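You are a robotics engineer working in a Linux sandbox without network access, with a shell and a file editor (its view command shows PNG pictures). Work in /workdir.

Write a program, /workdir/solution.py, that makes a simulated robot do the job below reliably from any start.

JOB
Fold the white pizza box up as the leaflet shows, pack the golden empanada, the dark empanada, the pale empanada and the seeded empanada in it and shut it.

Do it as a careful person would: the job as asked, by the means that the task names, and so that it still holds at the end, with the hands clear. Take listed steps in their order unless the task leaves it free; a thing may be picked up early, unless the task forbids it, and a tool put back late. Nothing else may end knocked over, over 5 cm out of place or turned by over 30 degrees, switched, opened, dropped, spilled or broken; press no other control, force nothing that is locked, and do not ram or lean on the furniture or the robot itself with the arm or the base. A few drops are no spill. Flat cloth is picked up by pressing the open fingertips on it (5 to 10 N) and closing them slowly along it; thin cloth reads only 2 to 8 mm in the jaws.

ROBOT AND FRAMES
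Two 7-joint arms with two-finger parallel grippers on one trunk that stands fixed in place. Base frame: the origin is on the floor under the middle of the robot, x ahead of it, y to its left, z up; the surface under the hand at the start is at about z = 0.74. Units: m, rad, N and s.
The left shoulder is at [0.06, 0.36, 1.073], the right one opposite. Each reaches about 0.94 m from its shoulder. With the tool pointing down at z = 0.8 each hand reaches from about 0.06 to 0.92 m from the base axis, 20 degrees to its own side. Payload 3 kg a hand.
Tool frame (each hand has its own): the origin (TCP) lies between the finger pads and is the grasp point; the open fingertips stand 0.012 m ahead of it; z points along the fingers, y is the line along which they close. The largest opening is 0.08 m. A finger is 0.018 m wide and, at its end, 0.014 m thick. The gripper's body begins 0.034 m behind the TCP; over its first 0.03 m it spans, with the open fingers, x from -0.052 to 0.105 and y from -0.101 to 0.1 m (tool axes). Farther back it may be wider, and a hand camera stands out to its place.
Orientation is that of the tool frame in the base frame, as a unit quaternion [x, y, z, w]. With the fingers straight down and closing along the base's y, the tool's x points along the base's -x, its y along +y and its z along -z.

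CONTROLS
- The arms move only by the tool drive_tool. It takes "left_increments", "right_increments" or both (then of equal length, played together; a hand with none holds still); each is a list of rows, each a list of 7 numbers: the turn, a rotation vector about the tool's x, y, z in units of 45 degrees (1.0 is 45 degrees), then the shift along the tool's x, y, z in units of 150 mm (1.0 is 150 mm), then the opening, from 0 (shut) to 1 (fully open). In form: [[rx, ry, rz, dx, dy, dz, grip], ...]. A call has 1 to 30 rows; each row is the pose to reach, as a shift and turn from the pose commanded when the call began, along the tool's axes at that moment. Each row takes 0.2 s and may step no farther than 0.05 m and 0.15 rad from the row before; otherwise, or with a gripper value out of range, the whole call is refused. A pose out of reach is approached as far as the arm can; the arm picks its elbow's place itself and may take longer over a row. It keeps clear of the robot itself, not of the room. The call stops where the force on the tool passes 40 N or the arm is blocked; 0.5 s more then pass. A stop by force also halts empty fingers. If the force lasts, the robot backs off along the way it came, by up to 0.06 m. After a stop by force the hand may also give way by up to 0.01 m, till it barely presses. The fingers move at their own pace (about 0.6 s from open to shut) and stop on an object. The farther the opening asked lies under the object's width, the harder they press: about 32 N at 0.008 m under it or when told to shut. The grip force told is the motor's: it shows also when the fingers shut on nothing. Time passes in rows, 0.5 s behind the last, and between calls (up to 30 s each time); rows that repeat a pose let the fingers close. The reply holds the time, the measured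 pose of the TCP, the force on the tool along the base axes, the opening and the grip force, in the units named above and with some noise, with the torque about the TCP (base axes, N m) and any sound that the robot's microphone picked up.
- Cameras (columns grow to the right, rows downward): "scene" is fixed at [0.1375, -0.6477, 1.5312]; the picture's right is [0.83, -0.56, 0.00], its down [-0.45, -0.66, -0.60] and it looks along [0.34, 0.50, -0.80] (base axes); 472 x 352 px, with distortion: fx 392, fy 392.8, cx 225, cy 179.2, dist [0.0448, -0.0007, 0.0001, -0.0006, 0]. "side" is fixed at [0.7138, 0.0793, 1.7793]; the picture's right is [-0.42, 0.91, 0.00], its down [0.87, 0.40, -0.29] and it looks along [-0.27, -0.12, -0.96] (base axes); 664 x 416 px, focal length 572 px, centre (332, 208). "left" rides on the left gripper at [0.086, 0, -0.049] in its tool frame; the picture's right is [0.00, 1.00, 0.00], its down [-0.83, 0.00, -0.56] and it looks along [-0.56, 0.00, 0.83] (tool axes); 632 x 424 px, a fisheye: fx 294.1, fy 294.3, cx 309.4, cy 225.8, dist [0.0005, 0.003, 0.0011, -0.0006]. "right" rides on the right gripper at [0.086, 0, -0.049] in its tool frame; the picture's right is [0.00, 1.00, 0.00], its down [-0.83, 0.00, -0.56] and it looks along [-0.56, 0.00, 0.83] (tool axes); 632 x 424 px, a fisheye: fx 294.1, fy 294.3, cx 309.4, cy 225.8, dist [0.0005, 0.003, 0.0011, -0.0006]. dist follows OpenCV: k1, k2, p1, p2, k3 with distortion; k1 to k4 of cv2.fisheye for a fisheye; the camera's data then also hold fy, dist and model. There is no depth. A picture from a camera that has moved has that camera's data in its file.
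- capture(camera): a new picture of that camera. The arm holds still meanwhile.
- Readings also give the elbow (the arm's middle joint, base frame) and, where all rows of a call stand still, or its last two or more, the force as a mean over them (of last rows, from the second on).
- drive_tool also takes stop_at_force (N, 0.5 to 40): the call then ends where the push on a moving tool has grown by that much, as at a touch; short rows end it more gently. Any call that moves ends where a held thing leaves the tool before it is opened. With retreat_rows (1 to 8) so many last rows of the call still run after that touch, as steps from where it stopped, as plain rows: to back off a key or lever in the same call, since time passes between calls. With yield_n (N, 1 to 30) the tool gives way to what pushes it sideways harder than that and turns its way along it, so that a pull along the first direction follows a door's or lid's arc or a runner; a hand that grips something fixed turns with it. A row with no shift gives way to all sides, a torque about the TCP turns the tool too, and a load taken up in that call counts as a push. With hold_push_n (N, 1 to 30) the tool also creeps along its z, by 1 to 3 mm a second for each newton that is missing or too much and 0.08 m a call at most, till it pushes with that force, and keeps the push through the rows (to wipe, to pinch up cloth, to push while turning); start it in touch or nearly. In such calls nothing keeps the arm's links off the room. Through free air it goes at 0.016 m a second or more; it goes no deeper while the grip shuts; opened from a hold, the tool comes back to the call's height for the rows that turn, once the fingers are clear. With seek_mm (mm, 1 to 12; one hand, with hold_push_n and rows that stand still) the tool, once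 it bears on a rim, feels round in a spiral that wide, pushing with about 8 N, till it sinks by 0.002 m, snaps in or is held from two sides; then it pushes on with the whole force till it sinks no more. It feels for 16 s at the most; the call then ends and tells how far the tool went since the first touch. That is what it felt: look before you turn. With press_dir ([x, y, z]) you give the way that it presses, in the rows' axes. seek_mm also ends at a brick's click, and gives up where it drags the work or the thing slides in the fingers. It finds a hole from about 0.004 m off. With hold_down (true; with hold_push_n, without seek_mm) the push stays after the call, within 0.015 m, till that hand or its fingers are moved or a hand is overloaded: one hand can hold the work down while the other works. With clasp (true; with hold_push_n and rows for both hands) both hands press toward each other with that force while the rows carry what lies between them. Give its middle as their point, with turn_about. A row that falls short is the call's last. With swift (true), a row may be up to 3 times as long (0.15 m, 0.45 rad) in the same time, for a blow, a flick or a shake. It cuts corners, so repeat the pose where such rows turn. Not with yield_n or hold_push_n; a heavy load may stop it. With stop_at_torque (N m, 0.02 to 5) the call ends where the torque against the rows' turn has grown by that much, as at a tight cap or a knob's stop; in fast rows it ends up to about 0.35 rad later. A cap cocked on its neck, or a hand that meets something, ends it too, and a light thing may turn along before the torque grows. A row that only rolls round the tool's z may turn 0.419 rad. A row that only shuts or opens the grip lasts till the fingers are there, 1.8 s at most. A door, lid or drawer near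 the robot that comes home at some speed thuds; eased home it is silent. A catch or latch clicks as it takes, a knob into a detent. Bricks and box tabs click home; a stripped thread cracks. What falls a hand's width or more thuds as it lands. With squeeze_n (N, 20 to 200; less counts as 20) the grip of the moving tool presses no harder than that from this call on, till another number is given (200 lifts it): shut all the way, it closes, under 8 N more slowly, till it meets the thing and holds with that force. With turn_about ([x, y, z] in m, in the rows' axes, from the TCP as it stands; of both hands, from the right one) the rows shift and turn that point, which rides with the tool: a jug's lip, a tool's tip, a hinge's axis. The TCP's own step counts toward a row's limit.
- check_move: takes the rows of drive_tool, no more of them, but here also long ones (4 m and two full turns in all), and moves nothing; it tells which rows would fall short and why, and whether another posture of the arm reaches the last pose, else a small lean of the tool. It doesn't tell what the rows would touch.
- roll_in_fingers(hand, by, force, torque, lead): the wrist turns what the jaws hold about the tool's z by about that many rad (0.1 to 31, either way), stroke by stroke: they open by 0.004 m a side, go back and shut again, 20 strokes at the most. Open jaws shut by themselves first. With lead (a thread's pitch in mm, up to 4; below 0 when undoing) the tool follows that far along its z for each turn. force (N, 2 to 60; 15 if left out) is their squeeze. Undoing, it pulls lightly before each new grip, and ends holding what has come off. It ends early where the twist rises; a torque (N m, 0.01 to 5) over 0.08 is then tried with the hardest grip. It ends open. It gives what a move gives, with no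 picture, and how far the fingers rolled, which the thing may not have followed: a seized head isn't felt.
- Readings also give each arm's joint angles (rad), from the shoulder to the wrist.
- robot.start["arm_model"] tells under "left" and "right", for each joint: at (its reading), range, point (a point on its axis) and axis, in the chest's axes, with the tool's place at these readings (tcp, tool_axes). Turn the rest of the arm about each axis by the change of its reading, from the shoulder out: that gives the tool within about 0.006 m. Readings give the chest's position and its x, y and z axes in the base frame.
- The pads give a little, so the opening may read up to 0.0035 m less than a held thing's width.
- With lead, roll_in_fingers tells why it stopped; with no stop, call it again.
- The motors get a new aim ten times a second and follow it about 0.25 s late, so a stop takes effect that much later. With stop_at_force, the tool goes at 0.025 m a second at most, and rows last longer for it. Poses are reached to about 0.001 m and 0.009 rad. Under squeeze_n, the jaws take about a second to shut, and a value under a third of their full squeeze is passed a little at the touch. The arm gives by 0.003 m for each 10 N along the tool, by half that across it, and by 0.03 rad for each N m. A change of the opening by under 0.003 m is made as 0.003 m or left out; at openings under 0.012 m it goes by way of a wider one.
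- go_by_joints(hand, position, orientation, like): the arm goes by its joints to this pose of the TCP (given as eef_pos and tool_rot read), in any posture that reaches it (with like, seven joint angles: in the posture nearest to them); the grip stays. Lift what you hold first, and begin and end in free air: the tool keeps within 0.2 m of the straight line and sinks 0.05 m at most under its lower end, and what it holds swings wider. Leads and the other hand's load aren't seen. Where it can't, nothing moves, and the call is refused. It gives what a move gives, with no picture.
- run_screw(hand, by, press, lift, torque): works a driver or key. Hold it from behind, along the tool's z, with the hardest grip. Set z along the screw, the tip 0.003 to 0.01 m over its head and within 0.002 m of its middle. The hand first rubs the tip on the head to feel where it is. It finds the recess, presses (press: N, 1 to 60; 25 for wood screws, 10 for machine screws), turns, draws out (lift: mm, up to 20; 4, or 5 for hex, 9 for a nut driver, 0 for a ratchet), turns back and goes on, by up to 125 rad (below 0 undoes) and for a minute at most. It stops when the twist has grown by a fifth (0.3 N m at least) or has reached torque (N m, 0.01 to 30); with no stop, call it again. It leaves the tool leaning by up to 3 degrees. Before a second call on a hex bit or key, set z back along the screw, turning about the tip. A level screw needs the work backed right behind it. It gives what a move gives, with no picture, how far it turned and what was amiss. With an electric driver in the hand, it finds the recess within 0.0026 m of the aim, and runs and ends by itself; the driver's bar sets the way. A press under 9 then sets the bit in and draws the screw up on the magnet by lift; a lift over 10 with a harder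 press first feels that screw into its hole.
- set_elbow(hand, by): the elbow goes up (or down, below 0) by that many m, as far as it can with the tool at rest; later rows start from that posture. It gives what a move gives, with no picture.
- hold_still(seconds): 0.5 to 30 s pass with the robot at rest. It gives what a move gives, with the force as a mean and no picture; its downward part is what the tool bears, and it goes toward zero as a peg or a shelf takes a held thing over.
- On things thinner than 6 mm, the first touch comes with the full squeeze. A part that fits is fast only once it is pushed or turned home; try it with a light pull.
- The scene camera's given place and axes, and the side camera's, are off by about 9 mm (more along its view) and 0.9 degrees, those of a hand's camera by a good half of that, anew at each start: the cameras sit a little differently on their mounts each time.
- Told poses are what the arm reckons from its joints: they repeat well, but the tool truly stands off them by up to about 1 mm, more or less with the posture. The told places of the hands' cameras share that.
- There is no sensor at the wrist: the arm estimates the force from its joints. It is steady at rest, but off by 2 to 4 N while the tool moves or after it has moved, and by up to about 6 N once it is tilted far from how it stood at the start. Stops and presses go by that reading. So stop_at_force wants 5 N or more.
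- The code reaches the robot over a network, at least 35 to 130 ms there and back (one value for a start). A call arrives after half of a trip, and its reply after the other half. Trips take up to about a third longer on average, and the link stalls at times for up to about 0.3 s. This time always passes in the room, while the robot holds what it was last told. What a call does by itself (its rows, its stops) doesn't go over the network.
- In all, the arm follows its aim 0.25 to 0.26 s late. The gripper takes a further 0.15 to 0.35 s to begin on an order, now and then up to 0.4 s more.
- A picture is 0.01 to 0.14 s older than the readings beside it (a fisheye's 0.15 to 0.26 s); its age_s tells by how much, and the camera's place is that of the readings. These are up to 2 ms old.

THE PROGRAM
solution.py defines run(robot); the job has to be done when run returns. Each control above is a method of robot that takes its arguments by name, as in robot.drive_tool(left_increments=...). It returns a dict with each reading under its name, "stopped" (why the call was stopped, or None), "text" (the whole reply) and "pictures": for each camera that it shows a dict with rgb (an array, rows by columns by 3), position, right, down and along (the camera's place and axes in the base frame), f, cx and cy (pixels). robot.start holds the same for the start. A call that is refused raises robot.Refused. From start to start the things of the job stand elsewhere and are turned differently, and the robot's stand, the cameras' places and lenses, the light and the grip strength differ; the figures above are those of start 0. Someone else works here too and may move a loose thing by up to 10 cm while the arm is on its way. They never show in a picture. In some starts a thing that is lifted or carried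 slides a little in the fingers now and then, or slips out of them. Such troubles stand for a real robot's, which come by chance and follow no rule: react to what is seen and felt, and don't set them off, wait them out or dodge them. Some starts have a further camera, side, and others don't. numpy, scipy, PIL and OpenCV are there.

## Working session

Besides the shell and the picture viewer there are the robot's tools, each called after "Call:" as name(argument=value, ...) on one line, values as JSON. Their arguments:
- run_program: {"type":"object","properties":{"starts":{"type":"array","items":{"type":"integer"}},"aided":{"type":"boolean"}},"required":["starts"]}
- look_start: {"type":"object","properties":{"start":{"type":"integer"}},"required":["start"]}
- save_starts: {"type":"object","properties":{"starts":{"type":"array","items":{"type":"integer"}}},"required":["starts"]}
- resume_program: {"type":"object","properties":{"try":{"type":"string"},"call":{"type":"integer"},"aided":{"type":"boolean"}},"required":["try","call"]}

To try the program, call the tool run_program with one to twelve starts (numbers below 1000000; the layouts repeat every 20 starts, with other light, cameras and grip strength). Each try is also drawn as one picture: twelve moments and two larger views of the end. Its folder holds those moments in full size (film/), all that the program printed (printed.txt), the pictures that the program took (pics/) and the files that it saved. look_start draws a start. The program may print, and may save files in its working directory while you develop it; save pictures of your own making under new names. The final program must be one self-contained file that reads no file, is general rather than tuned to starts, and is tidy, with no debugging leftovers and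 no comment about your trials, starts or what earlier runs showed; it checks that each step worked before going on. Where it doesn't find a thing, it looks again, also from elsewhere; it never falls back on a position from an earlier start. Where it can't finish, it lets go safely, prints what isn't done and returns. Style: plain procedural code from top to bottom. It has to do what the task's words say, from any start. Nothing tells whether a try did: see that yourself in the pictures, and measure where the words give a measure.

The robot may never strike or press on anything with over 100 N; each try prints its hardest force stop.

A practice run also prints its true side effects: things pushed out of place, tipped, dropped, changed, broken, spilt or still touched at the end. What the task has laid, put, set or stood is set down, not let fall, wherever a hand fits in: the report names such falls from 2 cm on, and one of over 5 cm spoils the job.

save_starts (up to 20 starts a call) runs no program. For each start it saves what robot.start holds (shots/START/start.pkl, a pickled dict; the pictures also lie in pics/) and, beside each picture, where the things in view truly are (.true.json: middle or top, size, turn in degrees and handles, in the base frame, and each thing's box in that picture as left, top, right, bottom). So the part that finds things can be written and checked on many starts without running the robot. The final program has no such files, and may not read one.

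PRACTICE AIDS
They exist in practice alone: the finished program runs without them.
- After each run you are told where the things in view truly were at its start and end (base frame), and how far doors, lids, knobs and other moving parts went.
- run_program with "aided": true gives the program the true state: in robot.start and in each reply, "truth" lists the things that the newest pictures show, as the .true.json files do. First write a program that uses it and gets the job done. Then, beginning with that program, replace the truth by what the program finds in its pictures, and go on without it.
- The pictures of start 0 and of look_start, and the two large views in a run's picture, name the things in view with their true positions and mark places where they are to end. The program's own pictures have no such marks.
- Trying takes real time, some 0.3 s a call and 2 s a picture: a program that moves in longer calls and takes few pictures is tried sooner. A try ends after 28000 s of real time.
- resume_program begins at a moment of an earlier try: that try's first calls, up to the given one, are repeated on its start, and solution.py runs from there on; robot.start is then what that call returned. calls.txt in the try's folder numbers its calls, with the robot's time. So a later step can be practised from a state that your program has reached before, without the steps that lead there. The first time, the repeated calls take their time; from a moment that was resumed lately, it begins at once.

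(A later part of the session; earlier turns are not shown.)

Call:
run_program(starts=[5,6,12,19], aided=true)

```text
start 5: the program ran to its end; ended at 52 s after 34 calls; force stops 0; side effects: none; picture: runs/047_start5/film.png
truly, at the start (base frame, m): white pizza box middle [0.459, -0.329, 0.741], turned 15.0 degrees; golden empanada middle [0.533, 0.225, 0.767], turned 49.0 degrees; white pizza box inside top [0.458, -0.327, 0.743], turned 15.0 degrees; dark empanada middle [0.598, 0.178, 0.767], turned 56.0 degrees; pale empanada middle [0.607, 0.322, 0.767], turned 58.0 degrees; seeded empanada middle [0.67, 0.272, 0.767], turned 51.0 degrees; serving board middle [0.604, 0.247, 0.747], turned -37.0 degrees; white pizza box right back ear middle [0.55, -0.183, 0.741], turned to 0.0 degrees (shut 90.0, open 0.0); white pizza box back wall middle [0.428, -0.216, 0.741], turned to -0.0 degrees (shut 90.0, open 0.0); white pizza box right lid wing middle [0.51, -0.074, 0.741], turned to 0.0 degrees (shut 90.0, open 0.0); white pizza box right side middle [0.581, -0.296, 0.741], turned to 0.0 degrees (shut 90.0, open 0.0); white pizza box lid middle [0.398, -0.108, 0.741], turned to 0.0 degrees (shut 90.0, open 0.0); white pizza box lid flap middle [0.37, -0.004, 0.741], turned to 0.0 degrees (shut 90.0, open 0.0); white pizza box left back ear middle [0.305, -0.25, 0.741], turned to 0.0 degrees (shut 90.0, open 0.0); white pizza box left lid wing middle [0.285, -0.135, 0.741], turned to 0.0 degrees (shut 90.0, open 0.0); leaflet middle [0.838, -0.196, 0.873], turned -89.0 degrees
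truly, at the end (base frame, m): white pizza box middle [0.459, -0.329, 0.741], turned 15.0 degrees; golden empanada middle [0.533, 0.225, 0.767], turned 49.0 degrees; white pizza box inside top [0.458, -0.327, 0.743], turned 15.0 degrees; dark empanada middle [0.598, 0.178, 0.767], turned 56.0 degrees; pale empanada middle [0.607, 0.322, 0.767], turned 58.0 degrees; seeded empanada middle [0.67, 0.272, 0.767], turned 51.0 degrees; white pizza box right back ear middle [0.55, -0.183, 0.741], turned to 0.0 degrees (shut 90.0, open 0.0); white pizza box right lid wing middle [0.51, -0.074, 0.741], turned to 0.0 degrees (shut 90.0, open 0.0); white pizza box back wall middle [0.428, -0.216, 0.741], turned to -0.0 degrees (shut 90.0, open 0.0); white pizza box lid middle [0.398, -0.108, 0.741], turned to 0.0 degrees (shut 90.0, open 0.0); white pizza box right side middle [0.581, -0.296, 0.741], turned to 0.0 degrees (shut 90.0, open 0.0); white pizza box lid flap middle [0.37, -0.004, 0.741], turned to 0.0 degrees (shut 90.0, open 0.0); white pizza box left back ear middle [0.305, -0.25, 0.741], turned to 0.0 degrees (shut 90.0, open 0.0); white pizza box left lid wing middle [0.285, -0.135, 0.741], turned to 0.0 degrees (shut 90.0, open 0.0); white pizza box inner wall middle [0.505, -0.497, 0.741], turned to -0.0 degrees (shut 90.0, open 0.0); white pizza box right front ear middle [0.612, -0.409, 0.741], turned to -0.0 degrees (shut 90.0, open 0.0)
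truly, parts that move: white pizza box right back ear turns from 90 (shut) to 0 (open) degrees: 0 at the start, 0 to 0 on the way, 0 at the end; white pizza box back wall turns from 90 (shut) to 0 (open) degrees: -0 at the start, -0 to -0 on the way, -0 at the end; white pizza box right lid wing turns from 90 (shut) to 0 (open) degrees: 0 at the start, 0 to 0 on the way, 0 at the end; white pizza box right side turns from 90 (shut) to 0 (open) degrees: 0 at the start, 0 to 0 on the way, 0 at the end; white pizza box lid turns from 90 (shut) to 0 (open) degrees: 0 at the start, 0 to 0 on the way, 0 at the end; white pizza box lid flap turns from 90 (shut) to 0 (open) degrees: 0 at the start, 0 to 0 on the way, 0 at the end; white pizza box left back ear turns from 90 (shut) to 0 (open) degrees: 0 at the start, 0 to 0 on the way, 0 at the end; white pizza box left lid wing turns from 90 (shut) to 0 (open) degrees: 0 at the start, 0 to 0 on the way, 0 at the end
True /workdir/runs/047_start5

start 6: the program ran to its end; ended at 51 s after 33 calls; force stops 0; side effects: none; picture: runs/047_start6/film.png
truly, at the start (base frame, m): white pizza box middle [0.429, -0.177, 0.741], turned 170.0 degrees; golden empanada middle [0.42, 0.296, 0.767], turned -25.0 degrees; white pizza box inside top [0.428, -0.178, 0.743], turned 170.0 degrees; dark empanada middle [0.393, 0.221, 0.767], turned -18.0 degrees; pale empanada middle [0.533, 0.252, 0.767], turned -16.0 degrees; seeded empanada middle [0.503, 0.178, 0.767], turned -23.0 degrees; serving board middle [0.461, 0.234, 0.747], turned -111.0 degrees; white pizza box left front ear middle [0.575, -0.084, 0.741], turned to -0.0 degrees (shut 90.0, open 0.0); white pizza box front wall middle [0.45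, -0.061, 0.741], turned to -0.0 degrees (shut 90.0, open 0.0); white pizza box wall top middle [0.455, -0.033, 0.741], turned to -0.0 degrees (shut 90.0, open 0.0); white pizza box left side middle [0.554, -0.2, 0.741], turned to 0.0 degrees (shut 90.0, open 0.0); white pizza box inner wall middle [0.461, -0.005, 0.741], turned to -0.0 degrees (shut 90.0, open 0.0); leaflet middle [0.812, -0.162, 0.873], turned -104.0 degrees; white pizza box right front ear middle [0.325, -0.038, 0.741], turned to -0.0 degrees (shut 90.0, open 0.0); white pizza box left back ear middle [0.532, -0.315, 0.741], turned to 0.0 degrees (shut 90.0, open 0.0); white pizza box back wall middle [0.407, -0.292, 0.741], turned to -0.0 degrees (shut 90.0, open 0.0)
truly, at the end (base frame, m): white pizza box middle [0.429, -0.177, 0.741], turned 170.0 degrees; golden empanada middle [0.42, 0.296, 0.767], turned -25.0 degrees; white pizza box inside top [0.428, -0.178, 0.743], turned 170.0 degrees; dark empanada middle [0.393, 0.221, 0.767], turned -18.0 degrees; pale empanada middle [0.533, 0.252, 0.767], turned -16.0 degrees; seeded empanada middle [0.503, 0.178, 0.767], turned -23.0 degrees; white pizza box left side middle [0.554, -0.2, 0.741], turned to 0.0 degrees (shut 90.0, open 0.0); white pizza box left front ear middle [0.575, -0.084, 0.741], turned to -0.0 degrees (shut 90.0, open 0.0); white pizza box front wall middle [0.45, -0.061, 0.741], turned to -0.0 degrees (shut 90.0, open 0.0); white pizza box wall top middle [0.455, -0.033, 0.741], turned to -0.0 degrees (shut 90.0, open 0.0); white pizza box left back ear middle [0.532, -0.315, 0.741], turned to 0.0 degrees (shut 90.0, open 0.0); white pizza box inner wall middle [0.461, -0.005, 0.741], turned to -0.0 degrees (shut 90.0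, open 0.0); white pizza box back wall middle [0.407, -0.292, 0.741], turned to -0.0 degrees (shut 90.0, open 0.0); white pizza box right side middle [0.304, -0.153, 0.741], turned to 0.0 degrees (shut 90.0, open 0.0); leaflet middle [0.812, -0.162, 0.873], turned -104.0 degrees; white pizza box right front ear middle [0.325, -0.038, 0.741], turned to -0.0 degrees (shut 90.0, open 0.0)
truly, parts that move: white pizza box left front ear turns from 90 (shut) to 0 (open) degrees: -0 at the start, -0 to -0 on the way, -0 at the end; white pizza box front wall turns from 90 (shut) to 0 (open) degrees: -0 at the start, -0 to -0 on the way, -0 at the end; white pizza box wall top turns from 90 (shut) to 0 (open) degrees: -0 at the start, -0 to -0 on the way, -0 at the end; white pizza box left side turns from 90 (shut) to 0 (open) degrees: 0 at the start, 0 to 0 on the way, 0 at the end; white pizza box inner wall turns from 90 (shut) to 0 (open) degrees: -0 at the start, -0 to -0 on the way, -0 at the end; white pizza box right front ear turns from 90 (shut) to 0 (open) degrees: -0 at the start, -0 to -0 on the way, -0 at the end; white pizza box left back ear turns from 90 (shut) to 0 (open) degrees: 0 at the start, 0 to 0 on the way, 0 at the end; white pizza box back wall turns from 90 (shut) to 0 (open) degrees: -0 at the start, -0 to -0 on the way, -0 at the end
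True /workdir/runs/047_start6

start 12: the program ran to its end; ended at 53 s after 34 calls; force stops 0; side effects: none; picture: runs/047_start12/film.png
truly, at the start (base frame, m): white pizza box middle [0.387, -0.203, 0.741], turned -177.0 degrees; golden empanada middle [0.463, 0.184, 0.767], turned -44.0 degrees; white pizza box inside top [0.387, -0.205, 0.743], turned -177.0 degrees; dark empanada middle [0.413, 0.122, 0.767], turned -37.0 degrees; pale empanada middle [0.556, 0.105, 0.767], turned -35.0 degrees; seeded empanada middle [0.503, 0.045, 0.767], turned -42.0 degrees; serving board middle [0.481, 0.112, 0.747], turned -130.0 degrees; leaflet middle [0.759, -0.309, 0.873], turned -102.0 degrees; white pizza box left back ear middle [0.52, -0.313, 0.741], turned to 0.0 degrees (shut 90.0, open 0.0); white pizza box left side middle [0.514, -0.196, 0.741], turned to 0.0 degrees (shut 90.0, open 0.0); white pizza box left lid wing middle [0.517, -0.429, 0.741], turned to 0.0 degrees (shut 90.0, open 0.0); white pizza box back wall middle [0.394, -0.32, 0.741], turned to -0.0 degrees (shut 90.0, open 0.0); white pizza box left front ear middle [0.508, -0.079, 0.741], turned to -0.0 degrees (shut 90.0, open 0.0); white pizza box inner wall middle [0.378, -0.029, 0.741], turned to -0.0 degrees (shut 90.0, open 0.0); white pizza box lid middle [0.4, -0.432, 0.741], turned to 0.0 degrees (shut 90.0, open 0.0); white pizza box wall top middle [0.379, -0.057, 0.741], turned to -0.0 degrees (shut 90.0, open 0.0)
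truly, at the end (base frame, m): white pizza box middle [0.387, -0.203, 0.741], turned -177.0 degrees; golden empanada middle [0.463, 0.184, 0.767], turned -44.0 degrees; white pizza box inside top [0.387, -0.205, 0.743], turned -177.0 degrees; dark empanada middle [0.413, 0.122, 0.767], turned -37.0 degrees; pale empanada middle [0.556, 0.105, 0.767], turned -35.0 degrees; seeded empanada middle [0.503, 0.045, 0.767], turned -42.0 degrees; white pizza box left side middle [0.514, -0.196, 0.741], turned to 0.0 degrees (shut 90.0, open 0.0); white pizza box left front ear middle [0.508, -0.079, 0.741], turned to -0.0 degrees (shut 90.0, open 0.0); white pizza box left back ear middle [0.52, -0.313, 0.741], turned to 0.0 degrees (shut 90.0, open 0.0); white pizza box front wall middle [0.381, -0.086, 0.741], turned to -0.0 degrees (shut 90.0, open 0.0); white pizza box wall top middle [0.379, -0.057, 0.741], turned to -0.0 degrees (shut 90.0, open 0.0); white pizza box inner wall middle [0.378, -0.029, 0.741], turned to -0.0 degrees (shut 90.0, open 0.0); white pizza box back wall middle [0.394, -0.32, 0.741], turned to -0.0 degrees (shut 90.0, open 0.0); leaflet middle [0.759, -0.309, 0.873], turned -102.0 degrees; white pizza box lid flap middle [0.406, -0.539, 0.741], turned to 0.0 degrees (shut 90.0, open 0.0); white pizza box left lid wing middle [0.517, -0.429, 0.741], turned to 0.0 degrees (shut 90.0, open 0.0)
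truly, parts that move: white pizza box left back ear turns from 90 (shut) to 0 (open) degrees: 0 at the start, 0 to 0 on the way, 0 at the end; white pizza box left side turns from 90 (shut) to 0 (open) degrees: 0 at the start, 0 to 0 on the way, 0 at the end; white pizza box left lid wing turns from 90 (shut) to 0 (open) degrees: 0 at the start, 0 to 0 on the way, 0 at the end; white pizza box back wall turns from 90 (shut) to 0 (open) degrees: -0 at the start, -0 to -0 on the way, -0 at the end; white pizza box left front ear turns from 90 (shut) to 0 (open) degrees: -0 at the start, -0 to -0 on the way, -0 at the end; white pizza box inner wall turns from 90 (shut) to 0 (open) degrees: -0 at the start, -0 to -0 on the way, -0 at the end; white pizza box lid turns from 90 (shut) to 0 (open) degrees: 0 at the start, 0 to 0 on the way, 0 at the end; white pizza box wall top turns from 90 (shut) to 0 (open) degrees: -0 at the start, -0 to -0 on the way, -0 at the end
True /workdir/runs/047_start12

start 19: the program ran to its end; ended at 54 s after 34 calls; force stops 0; side effects: none; picture: runs/047_start19/film.png
truly, at the start (base frame, m): white pizza box middle [0.445, -0.238, 0.741], turned 179.0 degrees; golden empanada middle [0.462, 0.132, 0.767], turned 3.0 degrees; white pizza box inside top [0.445, -0.239, 0.743], turned 179.0 degrees; dark empanada middle [0.473, 0.052, 0.767], turned 10.0 degrees; pale empanada middle [0.583, 0.145, 0.767], turned 12.0 degrees; seeded empanada middle [0.591, 0.065, 0.767], turned 5.0 degrees; leaflet middle [0.777, -0.36, 0.873], turned -99.0 degrees; white pizza box left back ear middle [0.57, -0.356, 0.741], turned to 0.0 degrees (shut 90.0, open 0.0); serving board middle [0.527, 0.096, 0.747],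 turned -83.0 degrees; white pizza box left side middle [0.573, -0.24, 0.741], turned to 0.0 degrees (shut 90.0, open 0.0); white pizza box left lid wing middle [0.558, -0.472, 0.741], turned to 0.0 degrees (shut 90.0, open 0.0); white pizza box back wall middle [0.443, -0.355, 0.741], turned to -0.0 degrees (shut 90.0, open 0.0); white pizza box lid middle [0.441, -0.467, 0.741], turned to 0.0 degrees (shut 90.0, open 0.0); white pizza box left front ear middle [0.574, -0.122, 0.741], turned to -0.0 degrees (shut 90.0, open 0.0); white pizza box front wall middle [0.447, -0.12, 0.741], turned to -0.0 degrees (shut 90.0, open 0.0); white pizza box right back ear middle [0.316, -0.352, 0.741], turned to 0.0 degrees (shut 90.0, open 0.0)
truly, at the end (base frame, m): white pizza box middle [0.445, -0.238, 0.741], turned 179.0 degrees; golden empanada middle [0.462, 0.132, 0.767], turned 3.0 degrees; white pizza box inside top [0.445, -0.239, 0.743], turned 179.0 degrees; dark empanada middle [0.473, 0.052, 0.767], turned 10.0 degrees; pale empanada middle [0.583, 0.145, 0.767], turned 12.0 degrees; seeded empanada middle [0.591, 0.065, 0.767], turned 5.0 degrees; white pizza box left front ear middle [0.574, -0.122, 0.741], turned to -0.0 degrees (shut 90.0, open 0.0); white pizza box left side middle [0.573, -0.24, 0.741], turned to 0.0 degrees (shut 90.0, open 0.0); white pizza box front wall middle [0.447, -0.12, 0.741], turned to -0.0 degrees (shut 90.0, open 0.0); white pizza box wall top middle [0.448, -0.091, 0.741], turned to -0.0 degrees (shut 90.0, open 0.0); white pizza box inner wall middle [0.448, -0.063, 0.741], turned to -0.0 degrees (shut 90.0, open 0.0); white pizza box left back ear middle [0.57, -0.356, 0.741], turned to 0.0 degrees (shut 90.0, open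 0.0); white pizza box back wall middle [0.443, -0.355, 0.741], turned to -0.0 degrees (shut 90.0, open 0.0); white pizza box right front ear middle [0.32, -0.118, 0.741], turned to -0.0 degrees (shut 90.0, open 0.0); white pizza box right side middle [0.318, -0.235, 0.741], turned to 0.0 degrees (shut 90.0, open 0.0); white pizza box lid flap middle [0.44, -0.574, 0.741], turned to 0.0 degrees (shut 90.0, open 0.0)
truly, parts that move: white pizza box left back ear turns from 90 (shut) to 0 (open) degrees: 0 at the start, 0 to 0 on the way, 0 at the end; white pizza box left side turns from 90 (shut) to 0 (open) degrees: 0 at the start, 0 to 0 on the way, 0 at the end; white pizza box left lid wing turns from 90 (shut) to 0 (open) degrees: 0 at the start, 0 to 0 on the way, 0 at the end; white pizza box back wall turns from 90 (shut) to 0 (open) degrees: -0 at the start, -0 to -0 on the way, -0 at the end; white pizza box lid turns from 90 (shut) to 0 (open) degrees: 0 at the start, 0 to 0 on the way, 0 at the end; white pizza box left front ear turns from 90 (shut) to 0 (open) degrees: -0 at the start, -0 to -0 on the way, -0 at the end; white pizza box front wall turns from 90 (shut) to 0 (open) degrees: -0 at the start, -0 to -0 on the way, -0 at the end; white pizza box right back ear turns from 90 (shut) to 0 (open) degrees: 0 at the start, 0 to 0 on the way, 0 at the end
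True /workdir/runs/047_start19
```

```bash
ls /workdir/runs | tail -4
```

```text
047_start12
047_start19
047_start5
047_start6
```

```bash
cd /workdir && ls && cat src/a_head.py src/b_move.py src/dev_survey.py
```

```text
dv.py
exp.py
feas.py
kin.py
lib0.py
lib1.py
pics
runs
s1.txt
s2.txt
s3.py
shots
solution.py
src
srch.py
start0
t1.py
v
"""Fold the pizza box as the leaflet shows, pack the four empanadas and shut the lid.

Lengths are in m and angles in degrees. The box frame lies on the table under the middle of the
box's floor: Y runs toward the lid, X toward the side wall that is to face the robot.
"""
from types import SimpleNamespace

import cv2
import numpy as np
from scipy.optimize import least_squares
from scipy.spatial.transform import Rotation

TABLE = 0.74
CARD = 0.003
X, Y, Z = np.eye(3)
HANDS = ('left', 'right')
SHOULDER = {'left': np.array([0.06, 0.36]), 'right': np.array([0.06, -0.36])}
PARK = {'left': np.array([0.40, 0.36, 1.04]), 'right': np.array([0.44, -0.55, 1.04])}
CAMERA = np.array([0.086, 0, -0.049])
TIP = 0.012
FINGER = 0.014
HALF_FINGER = 0.009
OPEN = 0.08

S = SimpleNamespace()


class Trouble(Exception):
    """A step did not go as planned."""


# ---------------------------------------------------------------- frames and motion

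def turn(axis, degrees):
    return Rotation.from_rotvec(np.asarray(axis) * np.radians(degrees)).as_matrix()


def wrap(degrees):
    return (degrees + 180) % 360 - 180


def heading(vector):
    return np.degrees(np.arctan2(vector[1], vector[0]))


def posture(yaw=0, pitch=0, roll=0):
    """Fingers down, the camera toward yaw; pitch leans the hand toward its camera, roll toward its y."""
    return turn(Z, yaw) @ np.diag([1.0, -1, -1]) @ turn(Y, -pitch) @ turn(X, roll)


def box_axes():
    return turn(Z, S.box[2])


def to_base(point):
    return np.array([S.box[0], S.box[1], TABLE]) + np.asarray(point, float) @ box_axes().T


def to_box(point):
    return (np.asarray(point, float) - [S.box[0], S.box[1], TABLE]) @ box_axes()


def on_box(point, rotation, contact=(0, 0, TIP), opening=None):
    """The tool pose that brings a point of the tool to a point of the box."""
    rotation = box_axes() @ rotation
    return to_base(point) - rotation @ contact, rotation, opening


def tool(hand):
    return np.array(S.reply[hand + '_eef_pos']), Rotation.from_quat(S.reply[hand + '_tool_rot']).as_matrix()


def tool_point(hand, contact):
    position, rotation = tool(hand)
    return to_box(position + rotation @ contact)


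def force(hand):
    return np.array(S.reply[hand + '_ft_force']) @ box_axes()


def wait(seconds):
    S.reply = S.robot.hold_still(seconds=seconds)
    S.clicks += S.reply['text'].count('click')


def fill_in(paths, step):
    """Rows for each hand that run through its poses (position, rotation, opening) in step with the other."""
    rows = {hand: [S.aim[hand]] for hand in paths}
    for poses in zip(*paths.values()):
        legs = {}
        for hand, pose in zip(paths, poses):
            start = rows[hand][-1]
            end = [old if new is None else new for old, new in zip(start, pose)]
            legs[hand] = start, end, Rotation.from_matrix(start[1].T @ end[1]).as_rotvec()
        count = max(max(np.linalg.norm(end[0] - start[0]) / step, np.linalg.norm(spin) / 0.14)
                    for start, end, spin in legs.values())
        count = max(1, int(np.ceil(count - 1e-6)))
        for hand, (start, end, spin) in legs.items():
            rows[hand] += [(start[0] + (end[0] - start[0]) * share,
                            start[1] @ Rotation.from_rotvec(spin * share).as_matrix(), end[2])
                           for share in np.arange(1, count + 1) / count]
    return {hand: poses[1:] for hand, poses in rows.items()}


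def increment(origin, pose):
    spin = Rotation.from_matrix(origin[1].T @ pose[1]).as_rotvec() / np.radians(45)
    shift = (pose[0] - origin[0]) @ origin[1] / 0.15
    return [float(value) for value in (*spin, *shift, np.clip(pose[2] / OPEN, 0, 1))]


def drive(paths, step=0.04, **options):
    """Move the hands through their poses; None in a pose keeps that part. Returns why it stopped, if it did."""
    rows = fill_in(paths, step)
    for first in range(0, len(next(iter(rows.values()))), 30):
        part = {hand: poses[first:first + 30] for hand, poses in rows.items()}
        S.reply = S.robot.drive_tool(**options, **{
            hand + '_increments': [increment(S.aim[hand], pose) for pose in poses] for hand, poses in part.items()})
        S.clicks += S.reply['text'].count('click')
        for hand, poses in part.items():
            short = S.reply['stopped'] or hand + ' hand out of reach' in S.reply['text']
            S.aim[hand] = (*tool(hand), poses[-1][2]) if short else poses[-1]
        if S.reply['stopped']:
            return S.reply['stopped']
    return None


def move(hand, *poses, step=0.04, **options):
    stopped = drive({hand: poses}, step, **options)
    if stopped:
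        raise Trouble(f'the {hand} hand was stopped: {stopped}')


def shifted(hand, offset):
    """The hand's aim, shifted along the box's axes."""
    return S.aim[hand][0] + box_axes() @ offset, None, None


def grip(hand, opening):
    move(hand, (None, None, opening))


def reach(hand, *poses, step=0.04, **options):
    """A move through free air that has to arrive."""
    goal = fill_in({hand: poses}, 1)[hand][-1]
    for attempt in range(3):
        move(hand, *poses, step=step, **options)
        position, rotation = tool(hand)
        if (np.linalg.norm(position - goal[0]) < 0.0025
                and Rotation.from_matrix(rotation.T @ goal[1]).magnitude() < 0.025):
            return
        wait(0.5)
        S.aim[hand], poses = (*tool(hand), goal[2]), (goal,)
    raise Trouble(f'the {hand} hand does not reach its place')


def wrist_angle(hand, position, rotation):
    """The camera's heading, counted on the side of the wrist's dead zone that the wrist can turn through."""
    side = 1 if hand == 'left' else -1
    radial = heading(position[:2] - SHOULDER[hand])
    return radial + side * ((side * (heading(rotation[:, 0]) - radial) + 42) % 360 - 42)


def rise(hand, height):
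    """Straight up, till the fingertips are that high over the table."""
    position, rotation = tool(hand)
    S.aim[hand] = S.aim[hand] if np.linalg.norm(S.aim[hand][0] - position) < 0.02 else (position, rotation, S.aim[hand][2])
    if position[2] < TABLE + height + TIP - 0.003:
        move(hand, (np.array([*S.aim[hand][0][:2], TABLE + height + TIP]), None, None))


def fly(hand, pose, height=0.13):
    """Up, across and down to a pose; the wrist turns the way that its range allows."""
    rise(hand, height)
    start, end = S.aim[hand], np.array([*pose[0][:2], max(pose[0][2], TABLE + height + TIP)])
    first, last = wrist_angle(hand, *start[:2]), wrist_angle(hand, end, pose[1])
    lean = Rotation.from_matrix(start[1].T @ turn(Z, first - last) @ pose[1]).as_rotvec()
    path = [(start[0] + (end - start[0]) * share,
             turn(Z, (last - first) * share) @ start[1] @ Rotation.from_rotvec(lean * share).as_matrix(), pose[2])
            for share in (0.25, 0.5, 0.75, 1, 1)]
    reach(hand, *path, pose)


def park(hand, height=0.13):
    fly(hand, (PARK[hand], posture(180), None), height)


def viewpoint(place, height, yaw=180, pitch=-22):
    """The tool pose that holds the hand's camera that high over a place on the table."""
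    rotation = posture(yaw, pitch)
    return np.array([place[0], place[1], TABLE + height]) - rotation @ CAMERA, rotation, OPEN
import pickle
def run(robot):
    S.robot=robot; S.reply=robot.start; S.clicks=0; S.box=np.array([0.5,-0.2,180.])
    S.aim={h:(*tool(h),OPEN) for h in HANDS}; D=[]
    def shot(h,tag):
        wait(0.5); r=robot.capture(camera=h); D.append(dict(tag=tag,hand=h,pic=r['pictures'][h],truth=r.get('truth'),tool=tool(h),reply={k:v for k,v in S.reply.items() if k not in('pictures','truth','text')}))
    try:
        park('left',0.26)
        for i,(p,hh,yaw,pit) in enumerate((((0.44,-0.22),0.42,180,-22),((0.45,-0.22),0.42,180,0),((0.48,-0.34),0.36,270,-15),((0.48,-0.06),0.36,100,-15),((0.46,-0.2),0.24,180,-15))):
            fly('right',viewpoint(p,hh,yaw,pit),0.15); shot('right',f'r{i}')
        park('right',0.26)
        for i,(p,hh,yaw,pit) in enumerate((((0.5,0.22),0.42,180,-22),((0.46,-0.1),0.40,180,-22),((0.48,-0.02),0.36,80,-15),((0.44,-0.2),0.36,230,-10),((0.46,-0.15),0.24,170,-15))):
            fly('left',viewpoint(p,hh,yaw,pit),0.15); shot('left',f'l{i}')
    except Trouble as e: print('TROUBLE',e,S.reply['text'][-300:])
    pickle.dump(D,open('data.pkl','wb'))
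    import os; print(os.path.exists('/workdir/NOTES.md'),os.getcwd())
```

```bash
cd /workdir && cat lib0.py
```

```text
import numpy as np, cv2, pickle
from scipy.spatial.transform import Rotation as Rot
np.set_printoptions(precision=4,suppress=True,linewidth=200)
S={}
HANDS=('left','right')
def note(r):
    S['r']=r
    return r
def pose(h):
    r=S['r']; return np.array(r[h+'_eef_pos']),Rot.from_quat(r[h+'_tool_rot']).as_matrix()
def init(robot):
    S['robot']=robot; note(robot.start)
    S['cmd']={h:pose(h) for h in HANDS}
    S['g']={h:min(1,max(0,robot.start[h+'_width']/0.08)) for h in HANDS}
def frame(z,x):
    z=np.array(z,float); z/=np.linalg.norm(z); x=np.array(x,float); x-=z*(x@z); x/=np.linalg.norm(x)
    return np.c_[x,np.cross(z,x),z]
def rz(d): return Rot.from_euler('z',d,degrees=True).as_matrix()
def rx(d): return Rot.from_euler('x',d,degrees=True).as_matrix()
def ry(d): return Rot.from_euler('y',d,degrees=True).as_matrix()
def play(paths,step=0.04,**kw):
    """paths: hand -> list of (p,R,g) in base frame, same length."""
    dense={h:[] for h in paths}
    cur={h:S['cmd'][h]+(S['g'][h],) for h in paths}
    for i in range(len(next(iter(paths.values())))):
        n=1; tg={}
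        for h in paths:
            p,R,g=paths[h][i]; p0,R0,g0=cur[h]
            p=p0 if p is None else np.array(p,float); R=R0 if R is None else R; g=g0 if g is None else g
            tg[h]=(p,R,g)
            n=max(n,np.ceil(np.linalg.norm(p-p0)/step-1e-6),np.ceil(Rot.from_matrix(R0.T@R).magnitude()/0.14))
        for h in paths:
            p,R,g=tg[h]; p0,R0,g0=cur[h]; rv=Rot.from_matrix(R0.T@R).as_rotvec()
            for k in range(1,int(n)+1):
                dense[h].append((p0+(p-p0)*k/n,R0@Rot.from_rotvec(rv*k/n).as_matrix(),g))
            cur[h]=tg[h]
    N=len(next(iter(dense.values())))
    for a in range(0,N,30):
        args={}
        for h in paths:
            p0,R0=S['cmd'][h]
            args[h+'_increments']=[[float(v) for v in list(Rot.from_matrix(R0.T@R).as_rotvec()/(np.pi/4))+list(R0.T@(p-p0)/0.15)+[g]] for p,R,g in dense[h][a:a+30]]
        r=note(S['robot'].drive_tool(**args,**kw))
        for h in paths:
            p,R,g=dense[h][a:a+30][-1]
            S['g'][h]=g
            S['cmd'][h]=(p,R) if not (r['stopped'] or 'out of reach' in r['text'] or 'hold_push_n' in kw or 'yield_n' in kw) else pose(h)
        extra=[l for l in r['text'].split('\n') if not l.startswith(('time','left_','right_','chest','left joints','right joints','stops so far'))]
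        if extra: print('   !',' '.join(extra).replace('out of reach, approached as far as the arm can','OOR')[:170])
        if r['stopped']: break
    return r
def goto(h,p=None,R=None,g=None,**kw): return play({h:[(p,R,g)]},**kw)
def things(cam=None):
    r=S['robot'].capture(camera=cam) if cam else S['r']
    return {t['name'].replace('white pizza box','').strip() or 'box':t for t in r['truth']}
def setbox(T=None):
    T=T or things()
    b=T['box']; a=np.radians(b['yaw']); c=np.array(b['centre'][:2])
    M={'front wall':(0,-.0916),'right side':(.1015,0),'left side':(-.1015,0),'back wall':(0,.0916)}
    A=[(0,0)]+[M[k] for k in M if k in T]; Q=[c]+[T[k]['pivot'][:2] for k in M if k in T]
    A=np.array(A,float);Q=np.array(Q); A0=A-A.mean(0);Q0=Q-Q.mean(0)
    if len(A)>=4: a=np.arctan2((A0[:,0]*Q0[:,1]-A0[:,1]*Q0[:,0]).sum(),(A0*Q0).sum())
    B=rz(np.degrees(a)); c=Q.mean(0)-B[:2,:2]@A.mean(0)
    S['B']=B; S['c']=np.r_[c,0.74]
def P(x,y=None,z=None):
    return S['c']+S['B']@np.array(x if y is None else [x,y,z],float)
def inbox(p): return S['B'].T@(np.array(p)-S['c'])
def O(yaw=0,pitch=0,roll=0):
    """yaw: direction of camera in the box frame; pitch>0 leans the body toward the camera side; roll>0 leans the body toward tool +y."""
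    return S['B']@rz(yaw)@np.diag([1.,-1,-1])@ry(-pitch)@rx(roll)
def at(p,R,off=(0,0,0.012)): return P(p)-R@np.array(off,float)
SH={'left side':'LS','right side':'RS','left front ear':'LF','right front ear':'RF','left back ear':'LB','right back ear':'RB','front wall':'F','wall top':'T','inner wall':'I','back wall':'Bk','lid':'Lid','left lid wing':'LW','right lid wing':'RW','lid flap':'Fl'}
def show(tag='',cam=None,hands=HANDS):
    T=things(cam); r=S['r']
    s=' '.join(f"{SH[k]}={T[k]['now']:.0f}" for k in SH if k in T and abs(T[k]['now'])>0.9)
    b=T.get('box'); bs=''
    if b: bs=f"box{np.round(inbox(b['centre'])*1000).astype(int)} y{b['yaw']:.0f} t{b['tilt']}"
    hs=' '.join(f"{h[0].upper()}{np.round(inbox(pose(h)[0]+pose(h)[1][:,2]*0.012)*1000,1)}f{np.round(S['B'].T@r[h+'_ft_force']).astype(int)}" for h in hands)
    print(tag,s,bs,hs)
def settle(h,p,R,off,tol=0.0002):
    goto(h,at(p,R,off),R,step=0.004)
    for k in range(3):
        e=at(p,R,off)+R@np.array(off)-(pose(h)[0]+pose(h)[1]@np.array(off))
        if abs(e[2])<tol: break
        goto(h,S['cmd'][h][0]+[0,0,e[2]])
def tip(h,off): return np.round(inbox(pose(h)[0]+pose(h)[1]@np.array(off))*1000,1)
def shift(h,d,**kw): return goto(h,S['cmd'][h][0]+S['B']@np.array(d,float),**kw)
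def wait(s): return note(S['robot'].hold_still(seconds=s))
def sync(h):
    p,R=pose(h)
    if np.linalg.norm(p-S['cmd'][h][0])>0.0016 or Rot.from_matrix(R.T@S['cmd'][h][1]).magnitude()>0.015: S['cmd'][h]=(p,R)
def free(h,p=None,R=None,g=None,**kw):
    r=goto(h,p,R,g,**kw); sync(h); return r
def hold(h,p,R,off,F=18,g=None,z=0.003):
    free(h,at((p[0],p[1],z+0.004),R,off),R,g)
    f0=S['r'][h+'_ft_force'][2]
    goto(h,at((p[0],p[1],z-0.8*F/2800),R,off),step=0.003)
    for k in range(3):
        e=F-(S['r'][h+'_ft_force'][2]-f0)
        if abs(e)<3: break
        shift(h,(0,0,-e/3500))
def up(h,dz=0.02):
    shift(h,(0,0,dz)); sync(h)
```

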